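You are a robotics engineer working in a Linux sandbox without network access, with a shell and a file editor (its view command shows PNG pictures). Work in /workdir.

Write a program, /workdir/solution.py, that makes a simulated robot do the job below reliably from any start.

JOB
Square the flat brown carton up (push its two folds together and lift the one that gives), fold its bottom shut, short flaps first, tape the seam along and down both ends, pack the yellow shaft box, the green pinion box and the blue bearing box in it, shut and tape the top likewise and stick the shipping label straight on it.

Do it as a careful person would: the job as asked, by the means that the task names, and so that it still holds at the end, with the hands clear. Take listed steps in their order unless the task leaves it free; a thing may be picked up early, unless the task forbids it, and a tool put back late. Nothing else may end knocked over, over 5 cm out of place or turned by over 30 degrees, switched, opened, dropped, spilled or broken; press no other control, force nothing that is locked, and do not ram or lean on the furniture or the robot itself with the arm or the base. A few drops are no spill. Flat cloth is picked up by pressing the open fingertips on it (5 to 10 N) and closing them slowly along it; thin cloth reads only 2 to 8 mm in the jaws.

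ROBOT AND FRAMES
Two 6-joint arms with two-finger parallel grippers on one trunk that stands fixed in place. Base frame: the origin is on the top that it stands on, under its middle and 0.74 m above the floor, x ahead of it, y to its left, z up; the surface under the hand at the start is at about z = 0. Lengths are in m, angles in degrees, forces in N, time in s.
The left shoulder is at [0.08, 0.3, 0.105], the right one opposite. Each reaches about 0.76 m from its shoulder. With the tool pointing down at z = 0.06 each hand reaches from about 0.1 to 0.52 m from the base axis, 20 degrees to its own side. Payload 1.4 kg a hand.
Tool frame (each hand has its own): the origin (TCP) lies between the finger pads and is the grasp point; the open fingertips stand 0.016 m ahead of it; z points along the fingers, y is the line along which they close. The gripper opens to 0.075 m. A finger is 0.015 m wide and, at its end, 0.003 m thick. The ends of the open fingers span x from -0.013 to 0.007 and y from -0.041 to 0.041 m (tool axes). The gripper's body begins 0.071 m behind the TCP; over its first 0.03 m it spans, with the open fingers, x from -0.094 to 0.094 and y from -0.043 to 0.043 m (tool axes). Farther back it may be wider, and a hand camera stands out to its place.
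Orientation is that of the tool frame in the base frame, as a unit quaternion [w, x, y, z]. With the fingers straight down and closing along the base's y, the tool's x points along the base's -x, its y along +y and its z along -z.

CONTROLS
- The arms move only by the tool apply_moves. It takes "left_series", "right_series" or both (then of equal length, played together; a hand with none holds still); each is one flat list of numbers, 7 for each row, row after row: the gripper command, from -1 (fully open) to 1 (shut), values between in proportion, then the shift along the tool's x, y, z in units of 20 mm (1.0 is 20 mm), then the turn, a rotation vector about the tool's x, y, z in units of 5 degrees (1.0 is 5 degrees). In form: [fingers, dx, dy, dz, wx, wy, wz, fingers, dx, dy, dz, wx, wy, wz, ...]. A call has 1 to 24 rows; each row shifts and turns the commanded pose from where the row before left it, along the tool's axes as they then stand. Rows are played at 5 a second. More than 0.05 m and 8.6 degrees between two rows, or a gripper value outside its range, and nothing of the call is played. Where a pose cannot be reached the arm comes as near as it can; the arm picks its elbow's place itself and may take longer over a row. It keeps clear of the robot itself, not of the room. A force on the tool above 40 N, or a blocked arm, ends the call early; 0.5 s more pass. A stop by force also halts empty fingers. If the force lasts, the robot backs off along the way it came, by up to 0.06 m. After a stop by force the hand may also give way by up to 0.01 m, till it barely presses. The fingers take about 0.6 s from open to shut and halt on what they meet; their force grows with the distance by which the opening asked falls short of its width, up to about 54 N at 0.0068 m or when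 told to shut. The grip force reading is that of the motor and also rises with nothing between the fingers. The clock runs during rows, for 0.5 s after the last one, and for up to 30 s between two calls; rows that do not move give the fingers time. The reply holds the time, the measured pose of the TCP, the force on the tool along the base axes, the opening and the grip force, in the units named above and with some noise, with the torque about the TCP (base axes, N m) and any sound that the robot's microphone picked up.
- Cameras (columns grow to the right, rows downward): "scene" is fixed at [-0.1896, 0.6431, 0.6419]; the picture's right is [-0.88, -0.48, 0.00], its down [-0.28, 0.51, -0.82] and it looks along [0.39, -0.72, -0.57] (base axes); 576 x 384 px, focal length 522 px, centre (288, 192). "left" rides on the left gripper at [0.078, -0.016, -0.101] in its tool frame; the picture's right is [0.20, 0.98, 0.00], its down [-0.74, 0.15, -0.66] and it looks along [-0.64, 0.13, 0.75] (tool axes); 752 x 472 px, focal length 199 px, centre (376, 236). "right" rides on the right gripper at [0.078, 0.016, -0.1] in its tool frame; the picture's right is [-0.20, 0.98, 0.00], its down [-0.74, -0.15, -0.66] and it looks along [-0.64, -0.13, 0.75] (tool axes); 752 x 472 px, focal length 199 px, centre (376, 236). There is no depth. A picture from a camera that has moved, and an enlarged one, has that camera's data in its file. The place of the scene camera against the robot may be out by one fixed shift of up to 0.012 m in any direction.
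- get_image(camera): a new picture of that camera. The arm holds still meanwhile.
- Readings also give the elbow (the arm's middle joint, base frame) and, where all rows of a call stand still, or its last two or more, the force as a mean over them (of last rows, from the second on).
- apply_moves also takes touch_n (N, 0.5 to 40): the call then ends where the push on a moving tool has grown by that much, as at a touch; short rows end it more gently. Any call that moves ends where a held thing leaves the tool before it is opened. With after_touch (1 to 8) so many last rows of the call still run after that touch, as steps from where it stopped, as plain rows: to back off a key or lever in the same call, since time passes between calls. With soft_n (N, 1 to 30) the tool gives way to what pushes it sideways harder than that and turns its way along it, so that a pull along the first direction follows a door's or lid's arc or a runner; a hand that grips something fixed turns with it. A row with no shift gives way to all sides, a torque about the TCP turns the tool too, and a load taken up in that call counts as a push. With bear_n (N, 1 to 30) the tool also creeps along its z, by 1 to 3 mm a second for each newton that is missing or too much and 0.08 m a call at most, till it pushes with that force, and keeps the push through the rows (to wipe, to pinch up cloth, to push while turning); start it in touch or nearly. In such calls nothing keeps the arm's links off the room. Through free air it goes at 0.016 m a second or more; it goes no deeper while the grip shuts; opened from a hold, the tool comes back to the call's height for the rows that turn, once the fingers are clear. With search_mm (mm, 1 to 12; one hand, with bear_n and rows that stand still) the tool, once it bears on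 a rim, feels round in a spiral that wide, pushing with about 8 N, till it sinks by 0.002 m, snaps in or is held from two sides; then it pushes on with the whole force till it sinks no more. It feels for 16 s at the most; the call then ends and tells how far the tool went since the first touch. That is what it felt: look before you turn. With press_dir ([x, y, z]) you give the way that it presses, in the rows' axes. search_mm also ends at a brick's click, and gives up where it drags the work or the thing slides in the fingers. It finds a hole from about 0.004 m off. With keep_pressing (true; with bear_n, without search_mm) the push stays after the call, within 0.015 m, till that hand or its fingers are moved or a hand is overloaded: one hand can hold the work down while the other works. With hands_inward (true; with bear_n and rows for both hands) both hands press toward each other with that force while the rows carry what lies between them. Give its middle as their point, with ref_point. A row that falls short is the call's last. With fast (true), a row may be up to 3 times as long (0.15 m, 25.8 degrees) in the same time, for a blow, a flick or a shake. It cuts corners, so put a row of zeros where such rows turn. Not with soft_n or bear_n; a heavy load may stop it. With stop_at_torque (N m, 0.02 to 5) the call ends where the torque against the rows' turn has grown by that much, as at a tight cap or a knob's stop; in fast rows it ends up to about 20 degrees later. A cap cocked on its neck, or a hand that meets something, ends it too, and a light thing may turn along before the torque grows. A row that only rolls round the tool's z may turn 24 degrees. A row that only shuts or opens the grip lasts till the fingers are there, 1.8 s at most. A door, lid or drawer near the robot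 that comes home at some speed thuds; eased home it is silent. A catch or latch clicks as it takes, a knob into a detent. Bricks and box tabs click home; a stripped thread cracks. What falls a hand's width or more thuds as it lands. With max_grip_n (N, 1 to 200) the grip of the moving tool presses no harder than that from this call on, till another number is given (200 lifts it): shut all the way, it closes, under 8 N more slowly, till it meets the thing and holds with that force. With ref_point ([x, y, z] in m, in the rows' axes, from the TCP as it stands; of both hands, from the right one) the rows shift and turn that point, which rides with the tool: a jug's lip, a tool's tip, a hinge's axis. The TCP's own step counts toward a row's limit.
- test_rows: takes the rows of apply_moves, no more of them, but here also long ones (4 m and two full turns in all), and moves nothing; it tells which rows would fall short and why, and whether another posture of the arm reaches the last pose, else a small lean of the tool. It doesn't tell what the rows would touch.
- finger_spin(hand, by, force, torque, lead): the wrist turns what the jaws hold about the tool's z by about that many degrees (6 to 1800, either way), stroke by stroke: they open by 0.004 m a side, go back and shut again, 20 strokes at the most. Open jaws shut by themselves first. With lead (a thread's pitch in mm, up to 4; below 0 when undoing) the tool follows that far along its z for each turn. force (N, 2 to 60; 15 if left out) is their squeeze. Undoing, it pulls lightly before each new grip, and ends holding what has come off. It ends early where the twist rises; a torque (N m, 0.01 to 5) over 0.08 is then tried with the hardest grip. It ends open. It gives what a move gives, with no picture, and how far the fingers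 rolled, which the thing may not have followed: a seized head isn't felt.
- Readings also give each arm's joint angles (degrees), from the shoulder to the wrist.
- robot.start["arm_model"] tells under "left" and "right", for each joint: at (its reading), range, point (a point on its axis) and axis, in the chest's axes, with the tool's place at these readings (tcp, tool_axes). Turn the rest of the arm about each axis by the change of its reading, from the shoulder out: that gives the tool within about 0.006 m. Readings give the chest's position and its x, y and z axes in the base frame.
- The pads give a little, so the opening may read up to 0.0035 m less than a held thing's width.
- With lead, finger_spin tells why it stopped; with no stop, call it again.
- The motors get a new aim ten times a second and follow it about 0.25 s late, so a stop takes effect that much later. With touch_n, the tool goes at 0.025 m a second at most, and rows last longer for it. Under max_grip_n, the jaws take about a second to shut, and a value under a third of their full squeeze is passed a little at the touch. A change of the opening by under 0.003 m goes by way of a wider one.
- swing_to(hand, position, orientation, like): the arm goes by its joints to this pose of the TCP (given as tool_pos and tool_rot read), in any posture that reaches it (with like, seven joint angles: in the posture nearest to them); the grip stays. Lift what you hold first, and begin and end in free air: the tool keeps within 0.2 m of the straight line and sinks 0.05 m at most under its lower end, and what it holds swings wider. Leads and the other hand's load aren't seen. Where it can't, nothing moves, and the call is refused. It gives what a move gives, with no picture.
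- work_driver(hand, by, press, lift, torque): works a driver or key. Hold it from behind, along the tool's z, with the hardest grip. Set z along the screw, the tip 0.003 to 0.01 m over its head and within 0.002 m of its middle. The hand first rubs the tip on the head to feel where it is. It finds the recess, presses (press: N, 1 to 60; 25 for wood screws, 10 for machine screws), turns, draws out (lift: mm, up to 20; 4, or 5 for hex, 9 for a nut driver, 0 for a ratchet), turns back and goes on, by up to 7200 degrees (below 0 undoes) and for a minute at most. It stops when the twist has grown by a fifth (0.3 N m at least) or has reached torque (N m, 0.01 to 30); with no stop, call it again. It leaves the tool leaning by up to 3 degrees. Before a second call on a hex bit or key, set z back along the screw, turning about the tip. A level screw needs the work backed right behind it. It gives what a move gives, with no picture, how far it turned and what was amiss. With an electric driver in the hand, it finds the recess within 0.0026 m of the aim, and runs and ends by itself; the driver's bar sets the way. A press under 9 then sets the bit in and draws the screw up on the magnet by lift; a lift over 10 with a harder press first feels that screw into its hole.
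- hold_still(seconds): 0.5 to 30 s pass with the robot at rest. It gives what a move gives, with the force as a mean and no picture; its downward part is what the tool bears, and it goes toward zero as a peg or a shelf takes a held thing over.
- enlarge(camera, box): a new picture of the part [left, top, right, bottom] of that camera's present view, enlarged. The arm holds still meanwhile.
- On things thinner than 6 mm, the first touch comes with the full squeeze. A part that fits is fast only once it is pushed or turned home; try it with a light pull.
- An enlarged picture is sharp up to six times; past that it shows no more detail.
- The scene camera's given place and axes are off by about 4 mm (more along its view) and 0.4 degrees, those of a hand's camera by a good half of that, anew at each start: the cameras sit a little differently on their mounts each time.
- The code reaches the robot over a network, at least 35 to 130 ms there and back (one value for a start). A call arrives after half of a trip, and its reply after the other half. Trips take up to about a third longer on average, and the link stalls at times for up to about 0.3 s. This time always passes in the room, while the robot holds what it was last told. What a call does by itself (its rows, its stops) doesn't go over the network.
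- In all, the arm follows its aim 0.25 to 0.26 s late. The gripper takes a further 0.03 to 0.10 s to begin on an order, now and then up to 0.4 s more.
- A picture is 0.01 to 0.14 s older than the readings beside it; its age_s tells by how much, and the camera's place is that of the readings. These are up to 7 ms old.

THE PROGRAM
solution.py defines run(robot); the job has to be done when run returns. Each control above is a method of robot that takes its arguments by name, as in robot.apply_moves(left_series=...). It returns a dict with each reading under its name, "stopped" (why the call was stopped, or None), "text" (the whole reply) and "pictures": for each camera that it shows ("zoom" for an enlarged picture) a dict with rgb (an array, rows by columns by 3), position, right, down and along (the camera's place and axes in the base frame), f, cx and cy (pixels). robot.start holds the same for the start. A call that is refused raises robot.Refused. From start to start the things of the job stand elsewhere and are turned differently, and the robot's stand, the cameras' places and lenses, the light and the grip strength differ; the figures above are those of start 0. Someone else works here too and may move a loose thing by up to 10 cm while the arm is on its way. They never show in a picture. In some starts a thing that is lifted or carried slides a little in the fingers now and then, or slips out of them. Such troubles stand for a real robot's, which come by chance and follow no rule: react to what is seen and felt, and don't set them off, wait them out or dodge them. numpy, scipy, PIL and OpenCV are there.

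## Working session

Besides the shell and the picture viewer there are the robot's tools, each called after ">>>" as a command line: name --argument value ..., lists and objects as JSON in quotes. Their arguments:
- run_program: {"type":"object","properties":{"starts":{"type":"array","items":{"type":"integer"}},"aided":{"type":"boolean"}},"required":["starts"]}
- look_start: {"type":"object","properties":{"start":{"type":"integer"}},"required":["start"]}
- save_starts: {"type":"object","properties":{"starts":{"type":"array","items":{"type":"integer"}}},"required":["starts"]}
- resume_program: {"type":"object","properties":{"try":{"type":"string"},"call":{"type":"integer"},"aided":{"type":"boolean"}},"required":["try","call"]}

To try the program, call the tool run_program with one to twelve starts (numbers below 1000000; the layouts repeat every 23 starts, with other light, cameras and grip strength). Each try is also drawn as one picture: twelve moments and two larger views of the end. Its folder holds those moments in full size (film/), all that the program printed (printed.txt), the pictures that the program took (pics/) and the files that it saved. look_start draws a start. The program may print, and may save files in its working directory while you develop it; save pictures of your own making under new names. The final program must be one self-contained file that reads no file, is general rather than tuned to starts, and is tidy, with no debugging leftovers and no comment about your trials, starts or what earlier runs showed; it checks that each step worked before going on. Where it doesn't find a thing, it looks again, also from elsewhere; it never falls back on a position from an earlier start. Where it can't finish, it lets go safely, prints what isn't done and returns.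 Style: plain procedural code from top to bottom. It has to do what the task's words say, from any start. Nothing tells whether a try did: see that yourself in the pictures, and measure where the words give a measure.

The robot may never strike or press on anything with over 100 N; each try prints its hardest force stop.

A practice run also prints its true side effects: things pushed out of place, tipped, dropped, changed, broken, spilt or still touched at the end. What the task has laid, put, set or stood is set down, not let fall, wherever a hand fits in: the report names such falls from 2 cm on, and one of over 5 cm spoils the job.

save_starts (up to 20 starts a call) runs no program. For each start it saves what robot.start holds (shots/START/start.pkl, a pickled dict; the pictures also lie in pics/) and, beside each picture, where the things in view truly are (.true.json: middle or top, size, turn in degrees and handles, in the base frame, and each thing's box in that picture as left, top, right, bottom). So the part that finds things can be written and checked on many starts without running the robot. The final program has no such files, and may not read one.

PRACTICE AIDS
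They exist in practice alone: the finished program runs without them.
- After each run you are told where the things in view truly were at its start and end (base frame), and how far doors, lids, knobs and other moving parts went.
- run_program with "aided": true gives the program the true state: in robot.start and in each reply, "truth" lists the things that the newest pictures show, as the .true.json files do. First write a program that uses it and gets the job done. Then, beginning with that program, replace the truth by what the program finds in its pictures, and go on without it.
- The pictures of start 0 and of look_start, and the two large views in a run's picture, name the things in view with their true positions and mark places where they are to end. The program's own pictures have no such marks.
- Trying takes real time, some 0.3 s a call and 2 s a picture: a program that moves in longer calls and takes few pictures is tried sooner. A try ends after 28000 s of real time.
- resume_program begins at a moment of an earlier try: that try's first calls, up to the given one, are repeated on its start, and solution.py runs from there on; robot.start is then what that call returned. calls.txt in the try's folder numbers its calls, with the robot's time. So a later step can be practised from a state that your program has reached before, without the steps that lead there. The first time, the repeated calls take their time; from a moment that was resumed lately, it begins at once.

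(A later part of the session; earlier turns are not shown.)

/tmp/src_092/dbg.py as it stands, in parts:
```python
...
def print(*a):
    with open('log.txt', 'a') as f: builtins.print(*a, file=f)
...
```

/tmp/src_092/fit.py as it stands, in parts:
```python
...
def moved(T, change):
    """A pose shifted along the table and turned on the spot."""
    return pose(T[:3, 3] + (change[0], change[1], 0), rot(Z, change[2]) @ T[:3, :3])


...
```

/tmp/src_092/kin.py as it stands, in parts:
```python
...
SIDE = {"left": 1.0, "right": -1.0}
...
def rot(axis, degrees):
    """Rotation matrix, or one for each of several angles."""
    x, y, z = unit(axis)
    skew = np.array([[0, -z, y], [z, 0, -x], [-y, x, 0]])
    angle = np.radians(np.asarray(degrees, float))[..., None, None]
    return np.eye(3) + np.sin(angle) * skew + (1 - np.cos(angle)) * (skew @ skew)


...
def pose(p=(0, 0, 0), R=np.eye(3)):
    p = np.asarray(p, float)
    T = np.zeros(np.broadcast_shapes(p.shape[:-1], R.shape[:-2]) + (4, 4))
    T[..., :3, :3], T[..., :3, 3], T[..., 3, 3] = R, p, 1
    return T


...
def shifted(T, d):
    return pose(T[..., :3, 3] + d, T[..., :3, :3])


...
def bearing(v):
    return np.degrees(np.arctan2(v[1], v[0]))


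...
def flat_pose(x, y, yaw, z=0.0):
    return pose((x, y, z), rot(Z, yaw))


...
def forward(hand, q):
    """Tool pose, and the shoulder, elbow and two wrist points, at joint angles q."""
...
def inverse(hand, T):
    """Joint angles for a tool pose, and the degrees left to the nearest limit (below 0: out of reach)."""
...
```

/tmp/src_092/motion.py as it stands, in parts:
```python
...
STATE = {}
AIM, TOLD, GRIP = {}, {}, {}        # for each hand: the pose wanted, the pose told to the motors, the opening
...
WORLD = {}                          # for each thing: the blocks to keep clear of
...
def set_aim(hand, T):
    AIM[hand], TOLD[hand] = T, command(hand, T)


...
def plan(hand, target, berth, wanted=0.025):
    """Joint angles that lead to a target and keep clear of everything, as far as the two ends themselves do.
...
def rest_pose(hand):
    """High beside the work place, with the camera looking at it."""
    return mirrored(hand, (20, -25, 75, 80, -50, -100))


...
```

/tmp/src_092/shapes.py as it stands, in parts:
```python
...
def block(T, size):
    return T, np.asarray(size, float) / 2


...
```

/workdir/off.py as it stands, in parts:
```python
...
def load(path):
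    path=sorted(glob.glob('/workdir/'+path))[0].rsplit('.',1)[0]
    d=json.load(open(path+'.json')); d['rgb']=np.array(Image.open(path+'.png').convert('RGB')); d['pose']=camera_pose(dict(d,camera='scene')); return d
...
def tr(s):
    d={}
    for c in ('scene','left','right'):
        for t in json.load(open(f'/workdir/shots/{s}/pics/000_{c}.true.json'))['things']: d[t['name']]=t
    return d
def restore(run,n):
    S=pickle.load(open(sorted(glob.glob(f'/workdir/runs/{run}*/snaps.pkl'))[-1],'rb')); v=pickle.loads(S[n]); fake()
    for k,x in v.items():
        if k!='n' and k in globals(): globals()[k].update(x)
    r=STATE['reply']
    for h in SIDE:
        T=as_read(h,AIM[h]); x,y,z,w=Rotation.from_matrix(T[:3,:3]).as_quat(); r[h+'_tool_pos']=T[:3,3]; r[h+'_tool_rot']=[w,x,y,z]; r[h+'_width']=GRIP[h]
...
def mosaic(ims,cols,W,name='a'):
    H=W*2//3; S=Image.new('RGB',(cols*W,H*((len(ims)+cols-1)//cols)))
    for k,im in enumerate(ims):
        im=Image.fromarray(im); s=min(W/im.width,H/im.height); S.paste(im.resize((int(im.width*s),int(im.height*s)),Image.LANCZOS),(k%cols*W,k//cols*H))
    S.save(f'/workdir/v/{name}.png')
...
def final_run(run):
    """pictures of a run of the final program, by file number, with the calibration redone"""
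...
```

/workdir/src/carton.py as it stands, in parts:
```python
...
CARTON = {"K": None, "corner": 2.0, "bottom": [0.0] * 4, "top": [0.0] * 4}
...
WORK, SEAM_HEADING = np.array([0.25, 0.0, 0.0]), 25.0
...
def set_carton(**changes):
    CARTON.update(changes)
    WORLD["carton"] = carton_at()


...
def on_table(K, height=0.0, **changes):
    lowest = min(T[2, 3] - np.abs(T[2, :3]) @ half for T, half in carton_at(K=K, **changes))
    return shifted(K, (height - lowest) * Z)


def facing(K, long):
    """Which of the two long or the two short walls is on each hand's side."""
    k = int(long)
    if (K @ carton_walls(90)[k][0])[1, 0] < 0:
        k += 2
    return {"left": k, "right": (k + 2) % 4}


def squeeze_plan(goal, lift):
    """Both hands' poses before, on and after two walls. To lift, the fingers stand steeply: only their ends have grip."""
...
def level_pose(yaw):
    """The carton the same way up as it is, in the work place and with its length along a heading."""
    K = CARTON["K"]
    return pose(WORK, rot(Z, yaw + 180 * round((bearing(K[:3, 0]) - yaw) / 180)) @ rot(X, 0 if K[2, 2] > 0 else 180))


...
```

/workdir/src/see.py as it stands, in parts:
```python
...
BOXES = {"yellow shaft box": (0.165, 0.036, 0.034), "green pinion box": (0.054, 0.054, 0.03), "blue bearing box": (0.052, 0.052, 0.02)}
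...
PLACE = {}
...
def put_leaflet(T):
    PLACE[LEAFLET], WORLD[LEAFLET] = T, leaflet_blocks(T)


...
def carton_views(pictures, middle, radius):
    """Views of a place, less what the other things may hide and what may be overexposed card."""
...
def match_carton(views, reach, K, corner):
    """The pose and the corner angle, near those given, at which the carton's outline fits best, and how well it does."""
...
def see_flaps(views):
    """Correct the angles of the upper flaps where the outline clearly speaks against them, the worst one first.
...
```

View /workdir/v/a.png

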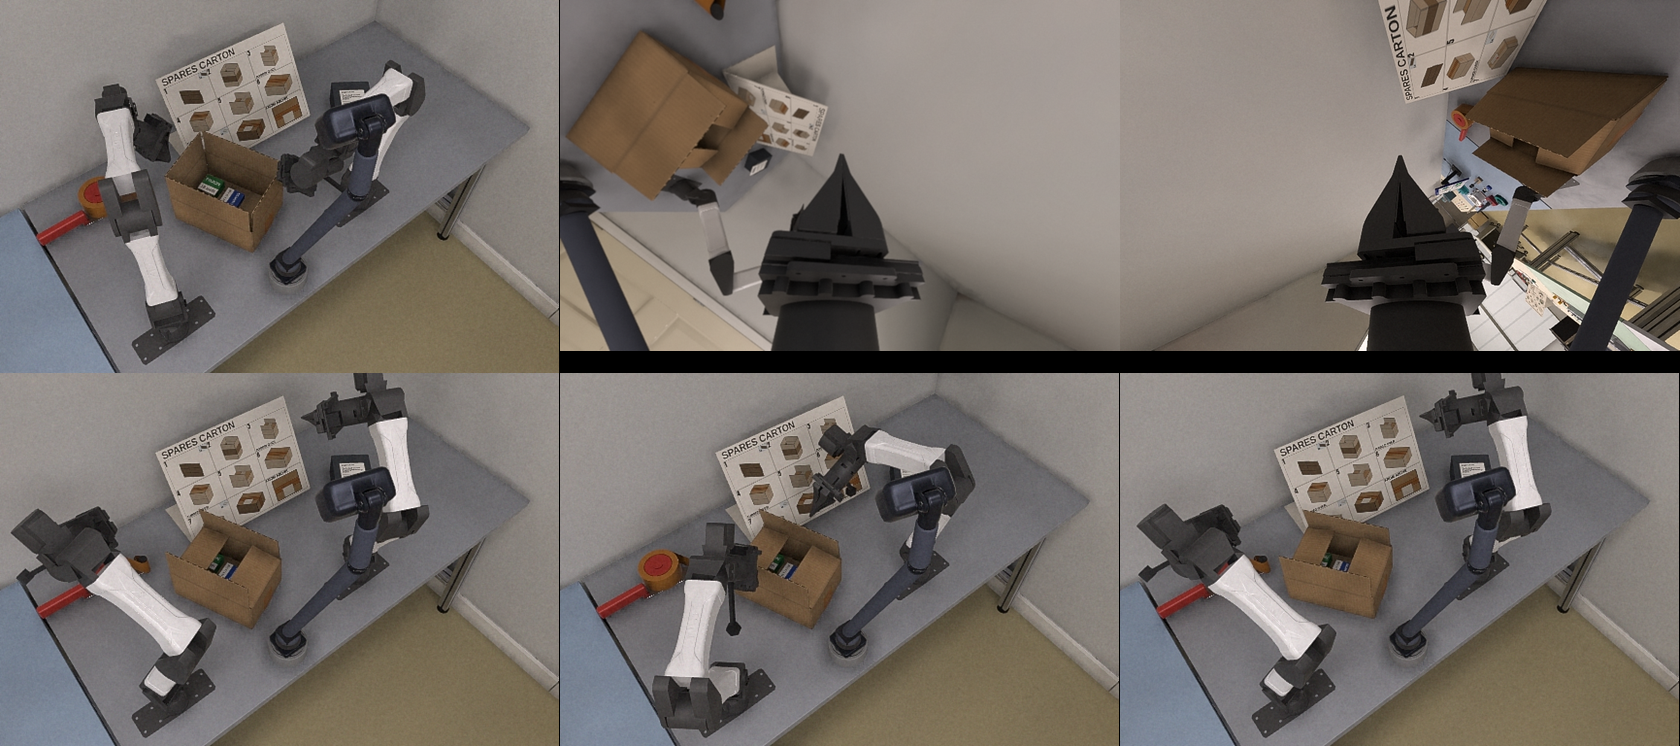

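```bash
cd /workdir; cat parts.txt | tr '\n' ' '; grep -n "def see_leaflet" -A25 src/see.py | cut -d- -f2- | head -40; grep -n "^def put\b\|^def put(" -A8 src/*.py | cut -d- -f3-; grep -n "def set_gun" -A6 src/{see,tape,room}.py;  cat > /tmp/c.py <<'E'
exec(open('/workdir/off.py').read())
d='/workdir/runs/093_start288/pics/'
ims=[np.array(Image.open(d+f+'.png').convert('RGB').crop(b)) for f,b in (('490_scene',(140,120,320,260)),('488_left',(0,20,300,280)),('489_right',(440,60,752,290)),('507_scene',(140,120,320,260)),('505_left',(0,20,300,280)),('506_right',(440,60,752,290)))]
mosaic([np.uint8(np.clip(i*1.5,0,255)) for i in ims],3,560)
for k,t in tr(288).items():
    if 'carton' not in k: print(k,t)
E
python3 /tmp/c.py
```

```text
src/kin.py src/shapes.py src/motion.py src/pictures.py src/calibrate.py src/fit.py src/see.py src/carton.py src/steps.py src/tape.py src/label.py src/room.py src/main.py 109:def see_leaflet(pictures, guesses):
    """Find the leaflet by its edges, near one of some poses."""
    middle = guesses[len(guesses) // 2]
    views = [view_of(p, middle[:3, 3] + 0.12 * Z, 0.35) for p in pictures]
    views = sorted(views, key=lambda view: -tally([view], shape_of(leaflet_blocks(middle)))[1])[:8]
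    views = [dict(view, edges=edges(view)) for view in views]

    def merit(place):
        return sum(along_edges(view, shape_of(leaflet_blocks(flat_pose(*place)))) for view in views)

    around = np.column_stack(grid(np.linspace(-0.024, 0.024, 5), (-0.01, 0, 0.01), (-4, 0, 4)))
    places = np.vstack([(T[0, 3], T[1, 3], bearing(T[:3, 0])) + around for T in guesses])
    put_leaflet(flat_pose(*climb(merit, places, (0.006, 0.006, 2), 8)))
    dbg_thing(LEAFLET, PLACE[LEAFLET], 0, pictures)  # DBG


def find_leaflet(pictures, marks):
    """If it stands ahead of the robot, its print gives many marks high over the table."""
    marks = marks[np.all(np.abs(marks - (0.4, 0, 0.19)) < (0.2, 0.5, 0.1), 1)]
    print("   marks ahead", len(marks))  # DBG
    if len(marks) > 50:
        normal = min(rot(Z, range(-30, 31)) @ rot(Y, LEAFLET_LEAN)[:, 0], key=lambda n: np.ptp(np.percentile(marks @ n, (15, 85))))
        board = leaflet_blocks(flat_pose(0, 0, bearing(normal)))[0][0]
        depth = (np.median(marks @ normal) - board[:3, 3] @ normal) / cos(LEAFLET_LEAN)
        sideways = np.median(marks @ board[:3, 1]) + np.linspace(-0.18, 0.18, 13)
        see_leaflet(pictures, flat_pose(0, 0, bearing(normal)) @ pose(depth * X + np.outer(sideways, Y)))
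src/aid.py:4:def put(name, T, size):
    PLACE[name] = T
    WORLD[name] = [block(T, size)]
def see_box(name, camera):
    take(camera); t = truth().get(name)
    if t: put(name, pose(t['centre'], rot(Z, t['yaw'])), BOXES[name])
    return bool(t)
def see_carton():
    c = true_carton()

src/see.py:20:def put(name, T):
    points = np.vstack([points for points, _ in LOOKS[name][1]])
    PLACE[name], WORLD[name] = T, [block(T @ pose((points.min(0) + points.max(0)) / 2), np.ptp(points, axis=0))]


def likely_spots(colour, height, width, pictures, near, within):
    """Places where the pictures agree best that they show a patch of a colour."""
    steps = np.arange(-within, within, 0.005)
    spots = np.stack(np.meshgrid(near[0] + steps, near[1] + steps, height), -1)[:, :, 0]
yellow shaft box {'name': 'yellow shaft box', 'centre': [0.287, 0.074, 0.017], 'size': [0.165, 0.036, 0.034], 'yaw': 4.0, 'tilt': 0, 'foot_top_z': [0.0, 0.034], 'box': [708, 110, 752, 175]}
green pinion box {'name': 'green pinion box', 'centre': [0.115, 0.106, 0.015], 'size': [0.054, 0.054, 0.03], 'yaw': -97.0, 'tilt': 0, 'foot_top_z': [0.0, 0.03]}
blue bearing box {'name': 'blue bearing box', 'centre': [0.237, 0.246, 0.01], 'size': [0.052, 0.052, 0.02], 'yaw': -160.0, 'tilt': 0, 'foot_top_z': [0.0, 0.02]}
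shipping label {'name': 'shipping label', 'centre': [0.309, -0.507, 0.075], 'size': [0.076, 0.1, 0.0], 'yaw': -126.0, 'tilt': 0, 'foot_top_z': [0.074, 0.076], 'box': [103, 166, 218, 266]}
leaflet {'name': 'leaflet', 'centre': [0.478, -0.202, 0.133], 'size': [0.42, 0.193, 0.265], 'yaw': -87.0, 'tilt': 0, 'foot_top_z': [0.0, 0.265], 'box': [309, 172, 752, 472]}
label feeder {'name': 'label feeder', 'centre': [0.336, -0.526, 0.038], 'size': [0.12, 0.118, 0.075], 'yaw': -126.0, 'tilt': 0, 'foot_top_z': [0.0, 0.075], 'box': [90, 157, 267, 286]}
red tape gun {'name': 'red tape gun', 'centre': [0.131, -0.615, 0.029], 'size': [0.307, 0.125, 0.058], 'yaw': 103.0, 'tilt': 0, 'foot_top_z': [0.0, 0.058], 'handles': [[0.168, -0.702, 0.029]], 'box': [0, 0, 126, 55]}
```

View /workdir/v/a.png

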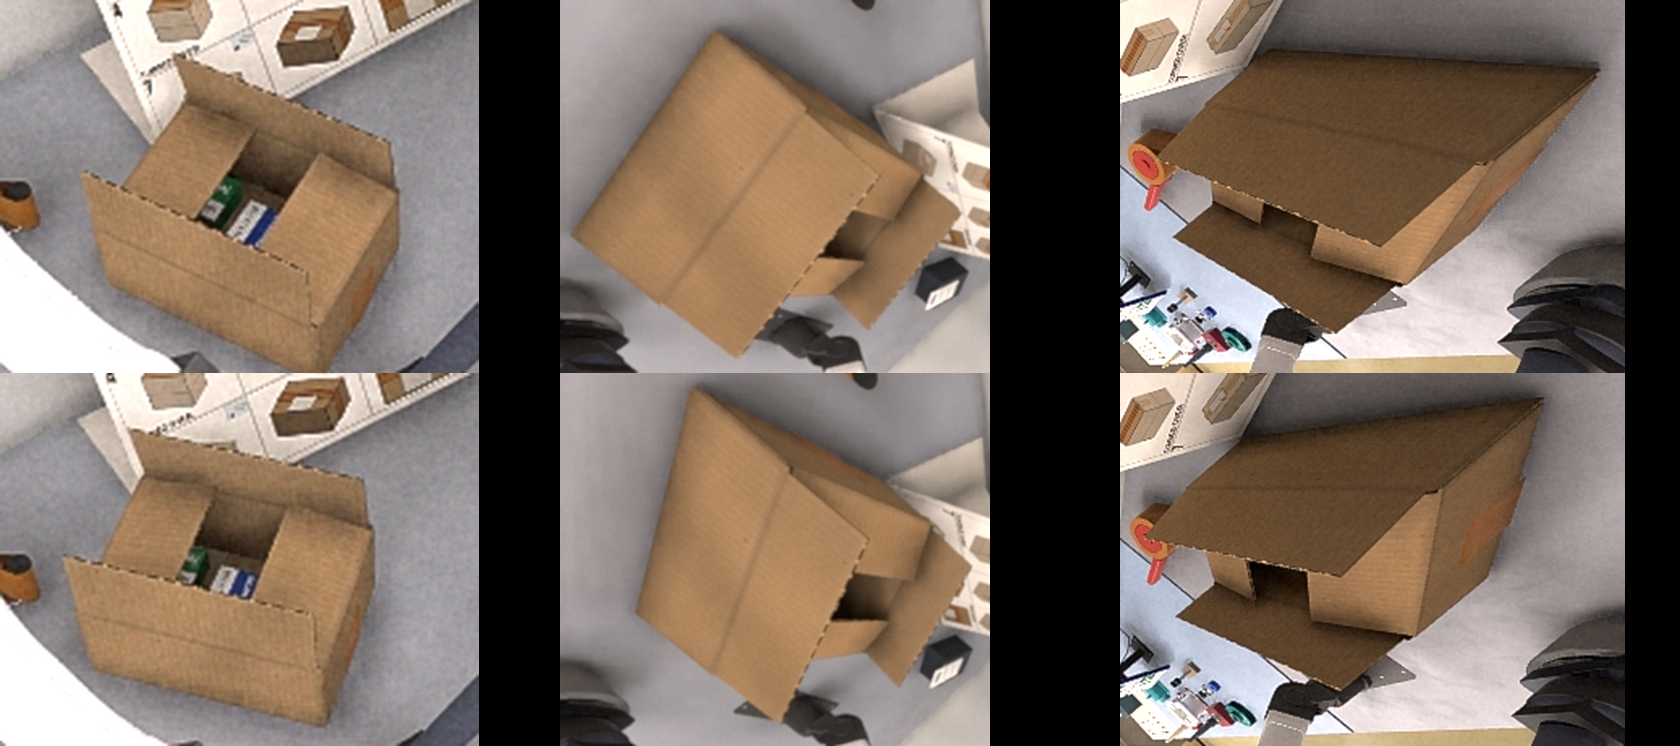

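```bash
cd /workdir; for r in runs/090_start*; do echo $r; awk '/pack the boxes/{f=1} f{print} /fold the top shut/{if(f) exit}' $r/printed.txt | grep -E "bent|held|free|flaps" | cut -c1-150; done | head -60
```

```text
runs/090_start259
runs/090_start260
runs/090_start261
runs/090_start262
runs/090_start263
runs/090_start264
runs/090_start265
runs/090_start266
runs/090_start267
runs/090_start268
runs/090_start269
runs/090_start270
```

```bash
cd /workdir; cat > /tmp/c.py <<'E'
exec(open('/workdir/off.py').read())
get=final_run('093_start288')
STATE.update(pusher='left',labels=[]); WORLD.clear(); WORLD["x"]=[block(pose((0.336,-0.526,0.04)),(0.12,0.12,0.08))]
for n in BOXES: PLACE[n]=pose((0.3,0,0.02))
set_carton(K=on_table(pose(WORK,rot(Z,25)),corner=90,bottom=[90]*4),corner=90,bottom=[90]*4,top=[88,0,88,28])
print(facing(CARTON['K'],True))
side=facing(CARTON['K'],True)['right']
set_carton(top=[28*(k==side) if k%2 else 88 for k in range(4)])
for n in (490,507,516,525):
    P=[get(n-2),get(n-1)]
    for reach in (0.02,0.15):
        views=carton_views(P,CARTON['K'][:3,3],0.27+reach/2)
        alike,found=match_carton(views,reach,CARTON['K'],CARTON['corner'])
        print(n,reach,round(alike,2),found['K'][:3,3].round(3),round(bearing(found['K'][:3,0])),round(found['corner']))
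        if alike>0.87: break
    set_carton(**found); see_flaps(views); print('   ',CARTON['top'])
pickle.dump(dict(CARTON),open('/tmp/c288.pkl','wb'))
E
timeout 200 python3 /tmp/c.py 2>&1 | tail -20; grep -n "def put_leaflet" -B12 -A6 src/see.py; grep -n "def leaflet_blocks" -A10 src/*.py
```

```text
   calibration 3281 0.77 [ 0.   0.3  0.1  1.8 -1.1  1.2] [ 0.   0.1  0.  -3.1 -1.4  1.5]
{'left': 1, 'right': 3}
490 0.02 0.86 [0.25  0.004 0.053] 23 87
490 0.15 0.84 [0.25  0.003 0.053] 23 87
      flaps [88, 0, 88, 28] [88, 0, 88, 0] 1.0
    [88, 0, 88, 0]
507 0.02 0.88 [0.273 0.015 0.053] 35 92
    [88, 0, 88, 0]
516 0.02 0.88 [0.272 0.015 0.053] 35 92
    [88, 0, 88, 0]
525 0.02 0.88 [0.273 0.015 0.053] 35 92
    [88, 0, 88, 0]
93-
94-def still_there(name, hand):
95-    """Look at a thing from where the hand is, else from elsewhere. Tells whether it has kept its place."""
96-    before = PLACE[name]
97-    near = at(before, LOOKS[name][1][0][0].mean(0))
98-    if not spot_in(name, [take(hand)], near, 0.12):
99-        here = AIM[hand]
100-        search(name, hand, near)
101-        travel(hand, here)
102-    return gap(PLACE[name], before)[0] < 0.02
103-
104-
105:def put_leaflet(T):
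106-    PLACE[LEAFLET], WORLD[LEAFLET] = T, leaflet_blocks(T)
107-
108-
109-def see_leaflet(pictures, guesses):
110-    """Find the leaflet by its edges, near one of some poses."""
111-    middle = guesses[len(guesses) // 2]
src/shapes.py:129:def leaflet_blocks(T):
src/shapes.py-130-    return [block(T @ pose((-0.02, 0, 0.133), rot(Y, LEAFLET_LEAN)), (0.004, 0.42, 0.305)), block(T, LEAFLET_FOOT)]
```

```bash
cd /workdir; cat mk.sh exp/e33.py; sed -n 1,200p src/dbg.py | cut -c1-220 | head -90; sed -n 50,63p src/motion.py; ./lg.sh 090_start265 | grep -n -E "bent|held|free|flaps" | cut -c1-200
```

```text
#!/bin/bash
# usage: mk.sh exp.py [run call] -> solution.py = lib + debug + experiment (+ state saved at that call)
cd /workdir
cat $(cat parts.txt) src/dbg.py "$1" src/dbgtail.py > solution.py
if [ -n "$2" ]; then python3 - "$2" "$3" >> solution.py <<'P'
import sys,glob,pickle,base64,zlib
s=pickle.load(open(sorted(glob.glob(f'runs/{sys.argv[1]}*/snaps.pkl'))[-1],'rb'))[int(sys.argv[2])]
print('SAVED =',repr(base64.b64encode(zlib.compress(s)).decode()))
P
fi
python3 -c "import ast;ast.parse(open('/workdir/solution.py').read())"
date +%T
STATE['patience']=2

import time, pickle, json
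np.set_printoptions(precision=4, suppress=True, linewidth=200)
T0 = time.time()
import builtins
def print(*a):
    with open('log.txt', 'a') as f: builtins.print(*a, file=f)
SEEN = {}
def truth():
    t = {t['name'].replace('flat brown carton','c'): t for t in STATE.get('truth') or []}
    return t
_note = note
def note(reply):
    if 'truth' in reply:
        STATE['truth'] = reply['truth']; SEEN.update(truth())
    odd = [l for l in reply['text'].splitlines() if not re.match(r'(heard: (rip|snap|, )*$|clock|left_|right_|chest|stopped|stops so far|(left|right) joints allow)', l)]
    if odd: print('   TEXT', f"{reply['clock']:.0f}", ' / '.join(odd)[:300])
    return _note(reply)
REC = []
_play = play
def play(tracks, **o):
    snap(STATE['robot'].n)
    why = _play(tracks, **o)
    r = STATE['reply']
    for h in tracks: REC.append((h, r['clock'], AIM[h], tool(h), r[h+'_ft_force'], r[h+'_ft_torque'], why))
    return why
WN = ('right','front','left','back')
CT = dict(corner=2.0, bottom=[0.]*4, top=[0.]*4)
def true_carton():
    """K, corner, bottom, top from the truth"""
    t = truth()
    for n in ('left','right','back'):
        if f'c {n} wall' in t: CT['corner'] = 180 - t[f'c {n} wall']['now'] if n == 'back' else t[f'c {n} wall']['now']
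    for e in ('bottom','top'):
        for k, n in enumerate(WN):
            if f'c {n} {e} flap' in t: CT[e][k] = t[f'c {n} {e} flap']['now']
    B = carton_blocks(pose(), CT['corner'], CT['bottom'], CT['top']); a, b = [], []
    for k, n in enumerate(WN):
        w = t.get('c' if n == 'front' else f'c {n} wall')
        if w: a.append(B[k][0][:3,3]); b.append(w['centre'])
        for j, e, s in ((4,'bottom',-1),(8,'top',1)):
            w = t.get(f'c {n} {e} flap')
            if w:
                a += [B[j+k][0][:3,3], at(B[j+k][0], -s*FLAP/2*Z)]; b += [w['centre'], w['pivot']]
    if len(a) >= 4:
        a, b = np.array(a), np.array(b)
        if np.linalg.svd(a - a.mean(0))[1][1] > 0.03:
            R, rs = Rotation.align_vectors(b - b.mean(0), a - a.mean(0)); R = R.as_matrix()
            CT['K'] = pose(b.mean(0) - R @ a.mean(0), R); CT['res'] = rs; CT['fresh'] = True
            return CT
    CT['fresh'] = False
    return CT
def cs():
    c = true_carton(); t = truth()
    if not c['fresh']: return '(no carton)'
    K = c['K']; f = lambda e: ','.join(f"{c[e][k]:.0f}" + ('' if f'c {n} {e} flap' in t else '?') for k, n in enumerate(WN))
    up = K[2,:3]; k = np.argmax(np.abs(up))
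    return f"K{K[:3,3].round(3)} yaw{bearing(K[:3,0] if k else K[:3,1]):.0f} up{'+' if up[k]>0 else '-'}{'xyz'[k]}~{np.degrees(np.arccos(min(1,abs(up[k])))):.0f} c{c['corner']:.0f} b[{f('bottom')}] t[{f('top')}]" + (f" R
def sh(tag, hands=('left','right'), things=True):
    r = STATE['reply']
    s = f"[{r['clock']:.0f}s/{time.time()-T0:.0f}] {tag}:"
    for h in hands:
        s += f" {h[0]}{np.round(at(tool(h),TIP),3)} e{np.round(lag(h)*1000).astype(int)} {gap(tool(h),AIM[h])[1]:.0f}d F{np.round(force(h)).astype(int)}" + (f" w{opening(h):.4f}" if abs(opening(h)-GRIP[h])>0.001 else '')
    print(re.sub(r' +', ' ', s + (' | ' + cs() if things and truth() else '')).replace('[ ','['))
def zoom(p, size=0.5):
    sc = STATE.get('scene0')
    if sc is None:
        sc = STATE['robot'].start['pictures'].get('scene')
        sc = dict(sc, pose=camera_pose(dict(sc,camera='scene'))) if sc else take('scene')
        STATE['scene0'] = sc
    u, v = project(sc, p); w = size / 2 * sc['f'] / np.linalg.norm(sc['pose'][:3,3] - p); w = min(w, 288); h = w * 2 / 3
    u = np.clip(u, w, 576 - w); v = np.clip(v, h, 384 - h)
    return take('scene', [u - w, v - h, u + w, v + h])
def tp(p, head=0, tilt=0, roll=0):
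    return pose(p, pointing(head, tilt, roll))
def chk(hand, Ts):
    for T in np.reshape(Ts, (-1,4,4)):
        q, m = inverse(hand, T)
        if m < 1: print('UNREACHABLE', hand, T[:3,3], q.round(0), round(m,1))
    return Ts
KNOWN=('yellow shaft box','green pinion box','blue bearing box','label feeder','leaflet','shipping label')
def others():
    for n,t in truth().items():
        if n not in KNOWN and n != 'red tape gun' and not n.startswith('c ') and n!='c': print('      ',{k:v for k,v in t.items() if k not in ('size','foot_top_z') or 'gun' not in n})
    r=STATE['reply']; e={k: v for k, v in r.items() if k not in ('truth','text','pictures','clock','stopped') and not k.startswith(('left','right','chest','stop'))}
    if e: print('      ',e)
def true_world():
    for n, t in SEEN.items():
        if n != 'c' and not n.startswith('c ') and 'size' in t and 'centre' in t: WORLD[n] = [block(pose(t['centre'], rot(Z, t['yaw'])), t['size'])]
    c = true_carton()
    LOAD[hand], WEIGHT[hand] = balls, weight


def connect(robot):
    STATE["robot"] = robot
    note(robot.start)
    for hand in SIDE:
        carrying(hand)
        set_aim(hand, tool(hand))
        GRIP[hand], HOME[hand] = 0.075, reading(hand, robot.start)
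        if hand not in robot.start["pictures"]: continue  # DBG
        EYE[hand] = inv(HOME[hand]) @ given_pose(robot.start["pictures"][hand])


85:[396] bent: l[4 -22 18] 7d r[2 26 19] 8d | K[.25 -.001 .136] yaw-88 up-z~0 c91 b[147,0,152,-1]
86:[398] free: l[-3 3 4] 1d r[-8 0 -3] 1d | K[.25 -.001 .137] yaw-89 up-z~0 c91 b[87,0,90,-1]
89:== call 272: flaps
99:[442] bent: l[8 -19 41] 10d r[9 20 46] 12d | K[.233 .013 .136] yaw-152 up-z~0 c89 b[90,90,90,90]
100:[444] free: l[-2 2 4] 1d r[-9 -1 -3] 1d | K[.234 .01 .137] yaw-152 up-z~0 c89 b[88,52,90,52]
103:== call 297: flaps
184:[728] bent: l[-8 -15 24] 5d r[23 15 16] 6d | K[.252 .012 .052] yaw22 up+z~0 c89 b[90,90,90,90] t[124,5,148,-1]
185:[730] held: l[17 -24 39] 9d r[-2 0 -3] 1d | K[.252 .012 .052] yaw22 up+z~0 c89 b[90,90,90,90] t[126,5,87,-1]
186:[739] bent: l[17 -24 38] 9d r[6 -1 14] 3d | K[.252 .012 .052] yaw22 up+z~0 c89 b[90,90,90,90] t[126,5,87,48]
187:[742] free: l[-2 0 4] 1d r[-2 -1 0] 0d | K[.252 .012 .052] yaw22 up+z~0 c89 b[90,90,90,90] t[86,-2,87,24]
190:== call 484: flaps
194:[763] bent: l[7 -15 31] 7d r[1 2 11] 2d | K[.252 .019 .052] yaw22 up+z~0 c89 b[90,90,90?,90] t[90,90,90,45]
195:[765] free: l[-2 0 2] 1d r[-1 2 2] 1d | K[.252 .019 .052] yaw22 up+z~0 c89 b[90,90,90?,90] t[87,51,88,32]
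197: flaps [88, 50, 88, 50] [88, 50, 88, 25] 7.0
199:== call 496: flaps
209:[810] bent: l[11 -25 41] 10d r[15 18 35] 9d | K[.249 .002 .052] yaw25 up+z~0 c89 b[90?,90,90?,90?] t[90,90,90,90]
210:[812] free: l[-4 2 2] 1d r[0 0 -2] 1d | K[.249 .002 .052] yaw25 up+z~0 c89 b[90?,90,90?,90?] t[88,53,88,51]
213:== call 521: flaps
```

```bash
cd /workdir; for r in runs/090_start* runs/08[0-5]_start* runs/07[5-9]_start*; do [ -f $r/log.txt ] || continue; echo -n "$(basename $r) "; grep -E "(bent|held|free):" $r/log.txt | grep 'up+z' | head -5 | grep -o ' t\[.*\]' | tr -d '\n'; echo; done | grep 't\[' | cut -c1-130 | head -70; cat src/dbgtail.py | cut -c1-200 | head -60
```

```text
090_start259  t[155,-0?,125,6] t[92,-0,127,6] t[92,46,127,6] t[92,23,87,0] t[92,43,90,90]
090_start260  t[151,1,126,7] t[89,1,126,9] t[89,42,126,9] t[89,21,88,1] t[90,48,90,90]
090_start261  t[155,1,122,5] t[92,1,124,5] t[92,48,124,5] t[92,24,84,0] t[91,46,90,90]
090_start262  t[150,1?,126,8] t[89,0,127,8] t[89,44,127,8] t[89,22,88,1] t[90,47,90,90]
090_start263  t[155,1?,125,5] t[92,1,126,5] t[92,42,126,5] t[92,21,86,-2] t[92,40,90,90]
090_start264  t[156,0,123,6] t[92,0,125,6] t[92,43,125,6] t[92,22,88,-0] t[92,44,90,90]
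090_start265  t[124,5,148,-1] t[126,5,87,-1] t[126,5,87,48] t[86,-2,87,24] t[90,90,90,45]
090_start266  t[155,1?,122,6] t[92,1,125,6] t[92,41,125,6] t[92,20,87,0] t[92,46,90,90]
090_start267  t[149,-0?,116,2] t[88,-0,117,2] t[88,38,118,1] t[88,18,87,1] t[90,43,90,90]
090_start268  t[155,1?,124,7] t[91,1,126,8] t[91,41,127,8] t[91,20,84,1] t[91,49,90,90]
090_start269  t[154,1?,126,6] t[91,0,127,6] t[91,46,127,6] t[91,24,88,-1] t[91,55,90,90]
090_start270  t[149,0,122,4] t[88,0,124,3] t[88,39,125,1] t[88,19,88,1] t[90,50,90,90]
080_start139  t[150,0,124,6] t[89,0,126,6] t[89,46,126,6] t[89,23,84,-1] t[90,90,90,90]
080_start142  t[143,1?,123,6] t[88,0,125,6] t[88,41,125,6] t[86,21,88,1] t[90,90,90,88]
080_start144  t[154,1?,123,5] t[91,1,124,5] t[91,46,125,6] t[91,24,88,-1] t[91,90,90,89]
080_start145  t[155,1?,120,5] t[92,0,122,5] t[92,47,122,5] t[92,24,88,1] t[92,90,90,86]
080_start146  t[151,1,122,4] t[89,1,123,4] t[89,38,124,2] t[89,18,85,1] t[90,90,90,90]
080_start147  t[150,0?,124,5] t[89,0,126,5] t[89,44,126,5] t[89,22,84,-1] t[90,90,90,87]
080_start148  t[151,1?,118,2] t[89,0,119,2] t[89,38,121,-3] t[89,19,88,1] t[90,90,90,90]
080_start151  t[148,1,122,3] t[88,1,123,3] t[88,39,125,2] t[88,19,85,1] t[90,90,90,90]
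080_start154  t[151,1?,124,7] t[89,1,126,7] t[89,43,126,7] t[89,22,88,-0] t[90,90,90,90]
080_start158  t[149,0,122,6] t[88,0,124,6] t[88,37,125,3] t[88,18,84,1] t[90,90,90,90]
080_start160  t[150,1?,125,7] t[89,1,127,7] t[89,40,127,7] t[89,20,86,-0] t[90,90,90,90]
081_start156  t[152,0?,122,4] t[90,0,124,3] t[90,43,124,4] t[90,21,86,-2] t[90,90,90,84]
082_start161  t[125,6,150,0?] t[126,6,89,0] t[127,6,89,47] t[83,-0,89,24] t[90,90,90,90]
082_start162  t[152,1?,120,7] t[90,1,123,7] t[90,44,124,7] t[90,22,85,1] t[90,90,90,87]
082_start163  t[120,1,150,1?] t[122,0,89,1] t[123,-1,89,42] t[84,0,89,21] t[90,87,90,90]
082_start164  t[155,0?,126,6] t[92,0,127,5] t[92,46,127,5] t[92,23,84,-2] t[92,90,90,90]
082_start166  t[154,1?,125,4] t[91,1,126,5] t[91,44,126,5] t[91,22,87,-1] t[91,90,90,90]
082_start168  t[156,1,123,5] t[92,1,124,4] t[92,44,125,4] t[92,22,80,-1] t[92,90,90,90]
082_start173  t[121,2,150,1?] t[122,2,88,1] t[124,-0,88,40] t[86,1,88,19] t[90,90,90,90]
082_start179  t[152,1,123,5] t[90,1,125,5] t[90,41,125,6] t[90,20,86,-1] t[90,90,90,88]
082_start180  t[155,-0?,124,6] t[92,-0,125,6] t[92,42,125,6] t[92,21,88,-0] t[92,90,90,90]
082_start182  t[152,1?,123,6] t[89,1,125,6] t[89,40,125,6] t[89,19,84,0] t[90,90,90,90]
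082_start202  t[152,0?,125,5] t[90,0,126,5] t[90,47,126,5] t[90,23,87,-1] t[90,90,90,90]
083_start164  t[150,1,120,1] t[89,1,121,1] t[89,41,123,-1] t[89,20,88,1] t[90,90,90,90]
083_start166  t[154,1?,124,4] t[91,0,126,5] t[91,42,126,5] t[91,21,88,-2] t[91,90,90,89]
083_start175  t[151,1?,123,6] t[89,1,125,6] t[89,44,125,6] t[89,22,84,-1] t[90,90,90,90]
083_start203  t[155,1?,123,4] t[92,1,124,4] t[92,44,124,4] t[92,22,87,-2] t[92,90,90,85]
083_start204  t[156,1?,125,6] t[92,0,126,6] t[92,43,126,6] t[92,21,88,-1] t[92,90,90,90]
083_start207  t[122,2,150,1?] t[123,2,89,1] t[124,1,89,41] t[86,1,89,20] t[90,90,90,90]
083_start208  t[150,1,123,7] t[89,1,124,7] t[89,42,125,8] t[89,21,85,0] t[90,90,90,90]
083_start209  t[124,7,149,-1?] t[125,8,88,-1] t[125,8,88,46] t[87,1,88,23] t[90,90,90,90]
083_start211  t[143,1?,125,5] t[86,1,126,6] t[86,42,126,6] t[84,21,88,1] t[90,90,90,87]
083_start213  t[150,1?,124,8] t[88,0,126,10] t[88,43,126,10] t[88,21,88,1] t[90,90,90,90]
083_start215  t[151,0,125,5] t[89,0,126,5] t[89,46,126,5] t[89,24,88,1] t[90,90,90,90]
083_start216  t[151,1?,124,7] t[89,1,126,7] t[89,43,126,8] t[89,21,88,0] t[90,90,90,90]
084_start209  t[124,8,149,0?] t[127,7,88,0] t[127,7,88,42] t[88,1,88,21] t[90,90,90,90]
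084_start217  t[152,1?,118,0] t[90,0,120,1] t[90,37,123,-2] t[90,18,88,1] t[90,90,90,90]
084_start218  t[150,0,120,4] t[88,0,122,4] t[88,39,123,2] t[88,19,88,1] t[90,90,90,90]
084_start219  t[122,3,148,1] t[123,2,88,1] t[125,-2,88,45] t[86,1,88,22] t[90,90,90,90]
084_start220  t[149,1?,120,2] t[88,1,122,2] t[88,38,123,1] t[88,18,86,1] t[90,90,90,89]
084_start222  t[155,1?,124,7] t[92,1,126,7] t[92,43,126,8] t[92,21,87,-0] t[92,90,90,90]
084_start223  t[150,1?,124,6] t[89,0,125,6] t[89,43,125,6] t[89,22,88,-0] t[90,90,90,90]
084_start224  t[151,1?,124,7] t[89,1,126,7] t[89,43,126,7] t[89,21,87,1] t[90,90,90,90]
084_start229  t[150,1,124,4] t[89,1,125,4] t[89,42,125,4] t[89,21,82,-0] t[90,90,90,90]
084_start230  t[124,8,150,0] t[128,8,89,0] t[128,8,89,44] t[88,0,89,22] t[90,90,90,90]
084_start232  t[118,9,149,-1?] t[126,8,88,-2] t[126,8,88,40] t[84,1,88,20] t[90,90,90,90]
084_start235  t[154,-0?,125,6] t[91,-0,126,6] t[91,45,126,6] t[91,22,84,-1] t[91,90,90,90]
079_start115  t[124,3,150,1?] t[125,3,88,1] t[125,3,88,46] t[85,-1,88,23] t[90,89,90,90]
079_start117  t[122,3,149,1?] t[123,3,88,1] t[124,0,88,41] t[85,1,88,20] t[90,90,90,90]
079_start118  t[155,1?,123,5] t[91,1,124,5] t[91,42,124,5] t[91,20,86,-1] t[91,90,90,86]
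079_start120  t[154,1?,125,5] t[91,1,126,6] t[91,45,126,6] t[91,22,84,-2] t[91,90,90,90]
079_start126  t[150,1?,122,4] t[89,1,124,4] t[89,41,124,5] t[89,20,87,1] t[90,90,90,86]
079_start127  t[123,2,149,1?] t[125,2,88,1] t[125,1,88,40] t[85,1,88,20] t[90,90,90,90]
079_start129  t[151,1?,124,7] t[89,1,126,7] t[89,43,126,7] t[89,21,85,-1] t[90,90,90,90]
079_start130  t[152,1?,125,6] t[90,1,127,7] t[90,43,127,7] t[90,21,86,-1] t[90,90,90,90]
079_start132  t[155,1?,123,7] t[92,1,126,7] t[92,42,126,8] t[92,21,87,-0] t[92,90,90,90]
079_start134  t[155,1?,124,4] t[92,1,125,4] t[92,45,125,4] t[92,22,85,-1] t[92,90,90,90]
079_start136  t[151,-0?,123,5] t[89,-0,125,6] t[89,47,125,6] t[89,24,86,-0] t[90,90,90,90]

_run = run
SNAPS = {}
def snap(n):
    keep = {k: v for k, v in STATE.items() if k not in ('robot', 'reply', 'why', 'scene0', 'truth')}
    if 'scene' in keep: keep['scene'] = {k: v for k, v in keep['scene'].items() if np.size(v) < 50}
    SNAPS[n] = pickle.dumps({'n': n, 'STATE': keep, **{k: globals()[k] for k in ('AIM', 'TOLD', 'WEIGHT', 'GRIP', 'LOAD', 'WORLD', 'CARTON', 'PLACE', 'SEEN', 'CT', 'HOME', 'EYE', 'JOINT_ERROR', 'BASE_
class Counting:
    def __init__(s, robot, n): s.__dict__.update(robot=robot, n=n, start=robot.start, Refused=robot.Refused)
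    def __getattr__(s, name):
        def call(**k):
            s.n in SNAPS or snap(s.n); reply = getattr(s.robot, name)(**k); s.n += 1
            return reply
        return call
def mark(tag): STATE['tag'] = tag; print(f"== call {STATE['robot'].n}: {tag}")
def run(robot):
    import traceback, base64, zlib
    saved = pickle.loads(zlib.decompress(base64.b64decode(SAVED))) if 'SAVED' in globals() else None
    robot = Counting(robot, saved['n'] if saved else 0)
    if saved:
        connect(robot)
        for k, v in saved.items():
            if k != 'n': globals()[k].update(v)
        if 'TOLD' not in saved: TOLD.update({h: as_read(h, AIM[h]) for h in SIDE})
    try: _run(robot)
    except Exception: print(''.join([l for l in traceback.format_exc().splitlines(True) if '^^' not in l and '~~' not in l][-9:])[-1200:])
    snap(robot.n); mark('end')
    pickle.dump(REC, open('rec.pkl', 'wb')); pickle.dump(SNAPS, open('snaps.pkl', 'wb')); pickle.dump(PICS, open('pics.pkl', 'wb'))
```

```bash
cd /workdir; cmp solution.py final_092.py && echo "solution = final_092"; diff -rq src /tmp/src_092 && echo "sources unchanged"; ls runs | tail -2
```

```text
solution = final_092
sources unchanged
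093_start293
093_start294
```

```bash
cd /workdir; echo "leaning flap re-estimated:"; cat runs/090_start*/log.txt runs/08[0-5]_start*/log.txt 2>/dev/null | grep -E "flaps \[.*28.*\] \[" | sort | uniq -c | head; grep -n "LEAFLET_FOOT\|LEAFLET_LEAN" src/shapes.py | head -3; cat > /tmp/d.py <<'E'
exec(open('/workdir/off.py').read())
import time
S=pickle.load(open('/workdir/runs/090_start265/snaps.pkl','rb'))
restore('090_start265',484)
print({k:(v[:3,3].round(3),round(bearing(v[:3,0]))) for k,v in PLACE.items()})
C=pickle.load(open('/tmp/c288.pkl','rb'))
for lx,ly,la in ((0.507,-0.205,-4),(0.5,-0.2,-4),(0.51,-0.21,-2),(0.5,-0.19,-6)):
    put_leaflet(flat_pose(lx,ly,la)); set_carton(**C)
    for h in SIDE: set_aim(h,forward(h,rest_pose(h))[0]); GRIP[h]=0.0
    goal=on_table(level_pose(25))
    try: tracks,out=squeeze_plan(goal,0.0)
    except NoRoom:
        print('noroom')
        try: tracks,out=squeeze_plan(shifted(goal,0.02*X),0.0)
        except NoRoom: print('noroom2'); continue
    for h in SIDE:
        GRIP[h]=0.06; q,m=inverse(h,tracks[h][0]); t=time.time()
        try: c=plan(h,q,0.0); r=len(c)
        except Trouble as e: r=e
        print(h,tracks[h][0][:3,3].round(3),q.round(),round(m),r,round(time.time()-t,1))
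E
timeout 200 python3 /tmp/d.py 2>&1 | tail -24
```

```text
leaning flap re-estimated:
126:LEAFLET_FOOT, LEAFLET_LEAN = np.array([0.193, 0.42, 0.004]), 30
130:    return [block(T @ pose((-0.02, 0, 0.133), rot(Y, LEAFLET_LEAN)), (0.004, 0.42, 0.305)), block(T, LEAFLET_FOOT)]
{'leaflet': (array([ 0.505, -0.216,  0.   ]), 6), 'tape gun': (array([0.433, 0.162, 0.029]), -90), 'shipping label': (array([ 0.309, -0.507,  0.075]), -36), 'yellow shaft box': (array([0.275, 0.061, 0.029]), 24), 'green pinion box': (array([0.344, 0.013, 0.028]), -161), 'blue bearing box': (array([ 0.281, -0.009,  0.023]), -161)}
   pair 1802 231 cost 1.04 0.38 room 0.186
left [0.203 0.128 0.075] [-15. -37. 160.  17. -54.   2.] 15 3 0.6
right [ 0.339 -0.092  0.093] [ 12.  19. 106.  53.  40. -61.] 30 2 0.0
   pair 1802 231 cost 1.04 0.48 room 0.186
left [0.203 0.128 0.075] [-15. -37. 160.  17. -54.   2.] 15 3 0.6
right [ 0.339 -0.092  0.093] [ 12.  19. 106.  53.  40. -61.] 30 2 0.0
   pair 1802 231 cost 1.04 0.36 room 0.186
left [0.203 0.128 0.075] [-15. -37. 160.  17. -54.   2.] 15 3 0.6
right [ 0.339 -0.092  0.093] [ 12.  19. 106.  53.  40. -61.] 30 2 0.0
   pair 1802 231 cost 1.04 0.47 room 0.186
left [0.203 0.128 0.075] [-15. -37. 160.  17. -54.   2.] 15 3 0.5
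right [ 0.339 -0.092  0.093] [ 12.  19. 106.  53.  40. -61.] 30 2 0.0
```

```bash
cd /workdir; cat > /tmp/d.py <<'E'
exec(open('/workdir/off.py').read())
import time,builtins
restore('090_start265',484)
C=pickle.load(open('/tmp/c288.pkl','rb')); rg=np.random.default_rng(int(sys.argv[1]))
put_leaflet(flat_pose(0.507,-0.205,-4))
P=builtins.print
def print(*a): pass
for i in range(14):
    d=rg.normal(0,(0.003,0.003,1.5)); set_carton(**dict(C,K=moved(C['K'],d),corner=rg.normal(91,1.5)))
    for h in SIDE: set_aim(h,forward(h,rest_pose(h))[0]); GRIP[h]=0.0
    tracks,out=squeeze_plan(on_table(level_pose(25)),0.0)
    h='left'; GRIP[h]=0.06; q,m=inverse(h,tracks[h][0]); t=time.time()
    try: c=plan(h,q,0.0); r=len(c)
    except Trouble as e: r=e; pickle.dump((dict(CARTON),q),open('/tmp/bad.pkl','wb'))
    P(d.round(3),tracks[h][0][:3,3].round(3),q.round(),round(m),r,round(time.time()-t,1))
E
(timeout 100 python3 /tmp/d.py 1 > /tmp/o1 2>&1 &  timeout 100 python3 /tmp/d.py 2 > /tmp/o2 2>&1; wait); cat /tmp/o1 /tmp/o2; grep -n "^def inverse" -A32 src/kin.py | cut -d- -f2-
```

```text
[0.001 0.002 0.496] [0.195 0.124 0.091] [-67. -55. 157.  25.  16.  -0.] 18 the left arm finds no free way 4.3
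[ 0.003  0.001 -0.805] [0.207 0.13  0.075] [-14. -34. 159.  18. -55.  -1.] 16 3 0.6
[0.001 0.001 0.043] [0.204 0.128 0.075] [-15. -37. 160.  17. -54.   2.] 15 3 0.6
[-0.002 -0.    -0.723] [0.202 0.128 0.075] [-15. -37. 160.  17. -54.   1.] 15 3 0.6
[ 0.    -0.001 -1.173] [0.204 0.127 0.075] [-15. -35. 159.  17. -55.   1.] 16 3 0.5
[ 0.    -0.001  1.941] [0.2   0.125 0.071] [-12. -32. 163.   9. -61.   9.] 12 3 1.6
[-0.008 -0.006 -0.262] [0.189 0.118 0.091] [-71. -54. 157.  25.  18.   1.] 18 3 3.7
[0.001 0.001 3.177] [0.19  0.118 0.091] [-73. -53. 156.  25.  23.   5.] 19 3 1.4
[-0.001  0.006  0.97 ] [0.201 0.133 0.071] [ -9. -30. 162.  15. -63.   2.] 13 3 1.6
[-0.002 -0.005  0.251] [0.195 0.118 0.091] [-68. -53. 157.  24.  17.  -0.] 18 3 1.9
[-0.004 -0.002 -0.108] [0.192 0.12  0.091] [-69. -55. 157.  25.  17.   0.] 18 the left arm finds no free way 4.1
[-0.     0.     0.053] [0.196 0.123 0.091] [-67. -55. 157.  25.  16.  -1.] 18 the left arm finds no free way 4.9
[0.002 0.003 0.481] [0.196 0.124 0.091] [-67. -55. 157.  25.  16.  -1.] 18 the left arm finds no free way 4.9
[ 0.002 -0.002  1.319] [0.195 0.119 0.091] [-69. -53. 156.  24.  18.   1.] 19 3 2.1
[ 0.001 -0.002 -0.62 ] [0.194 0.12  0.091] [-67. -54. 157.  24.  16.  -1.] 18 the left arm finds no free way 4.5
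[ 0.005  0.003 -0.488] [0.209 0.132 0.075] [-13. -34. 159.  18. -56.  -1.] 16 3 0.6
[ 0.001 -0.002  1.466] [0.195 0.119 0.091] [-69. -53. 157.  25.  19.   1.] 18 3 2.0
[-0.001 -0.002  0.682] [0.195 0.12  0.091] [-68. -54. 157.  25.  17.   0.] 18 the left arm finds no free way 4.4
[ 0.002 -0.002  0.19 ] [0.197 0.12  0.091] [-67. -54. 157.  24.  16.  -1.] 18 4 2.6
[0.003 0.001 0.496] [0.204 0.127 0.075] [-15. -37. 160.  16. -54.   3.] 15 3 0.6
[-0.003  0.002  3.085] [0.185 0.119 0.091] [-75. -53. 156.  27.  24.   6.] 19 3 1.3
[-0.005 -0.005  1.262] [0.19  0.117 0.091] [-71. -53. 156.  25.  20.   3.] 19 4 1.4
[0.003 0.002 0.316] [0.205 0.129 0.075] [-14. -37. 160.  17. -54.   2.] 15 3 0.6
[-0.001  0.003 -1.695] [0.204 0.131 0.075] [-13. -35. 159.  20. -56.  -2.] 16 3 0.5
[ 0.001  0.005 -1.147] [0.203 0.132 0.075] [-13. -36. 159.  20. -56.  -2.] 16 3 0.5
[-0.002  0.003 -0.353] [0.203 0.132 0.075] [-13. -36. 160.  19. -55.  -0.] 15 3 0.6
[-0.006  0.003  1.552] [0.186 0.123 0.091] [-73. -55. 157.  27.  21.   4.] 18 3 3.7
[0.    0.004 0.132] [0.204 0.131 0.075] [-13. -37. 160.  18. -55.   0.] 15 3 0.6
140:def inverse(hand, T):
    """Joint angles for a tool pose, and the degrees left to the nearest limit (below 0: out of reach)."""
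    T = np.asarray(T)
    x, y, z = (T[..., :3, k] for k in range(3))
    w = T[..., :3, 3] - T[..., :3, :3] @ TCP_FROM_WRIST - arm_base(hand)
    yaw, out = np.degrees(np.arctan2(w[..., 1], w[..., 0])), np.hypot(w[..., 0], w[..., 1])
    pitch = (np.degrees(np.arctan2(np.sum(z * heading(yaw), -1), z[..., 2])) + 45) % 360 - 45
    swing = np.degrees(np.arcsin(np.clip(np.sum(z * heading(yaw + 90), -1), -1, 1)))
    unrolled = cos(pitch)[..., None] * heading(yaw) - sin(pitch)[..., None] * Z
    roll = np.degrees(np.arctan2(np.sum(unrolled * y, -1), np.sum(unrolled * x, -1)))
    r, h = out - 0.02 - WRIST * sin(pitch), w[..., 2] - WRIST * cos(pitch)
    fore = np.hypot(*FOREARM)
    stretch = (r ** 2 + h ** 2 - UPPER_ARM ** 2 - fore ** 2) / (2 * UPPER_ARM * fore)
    bend = np.degrees(np.arccos(np.clip(stretch, -1, 1)))
    lift = np.degrees(np.arctan2(r, h) - np.arctan2(fore * sin(bend), UPPER_ARM + fore * cos(bend)))
    elbow = bend + np.degrees(np.arctan2(FOREARM[1], FOREARM[0]))
    q = np.stack([yaw, lift, elbow, pitch - lift - elbow, swing, roll], -1)
    low, high = joint_limits(hand)
    return q, np.minimum.reduce([np.min(q - low, -1), np.min(high - q, -1), (0.99 - stretch) * 100, (out - 0.05) * 300])


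def sag(q):
    """The degrees by which the elbow and the wrist give under the arm's own weight, unseen by the motors."""
    pitch = np.sum(q[1:4])
    return 0.4 * np.array([0, 0, sin(q[1] + q[2] - 14), sin(pitch) * (0.5 + 0.7 * cos(q[4])), cos(pitch) * sin(q[4]), 0])


def as_true(hand, T):
    """Where the tool truly is when the motors read T."""
    q = inverse(hand, shifted(T, BASE_ERROR[hand]))[0] + JOINT_ERROR[hand]
    return forward(hand, q + sag(q + sag(q)))[0]
```

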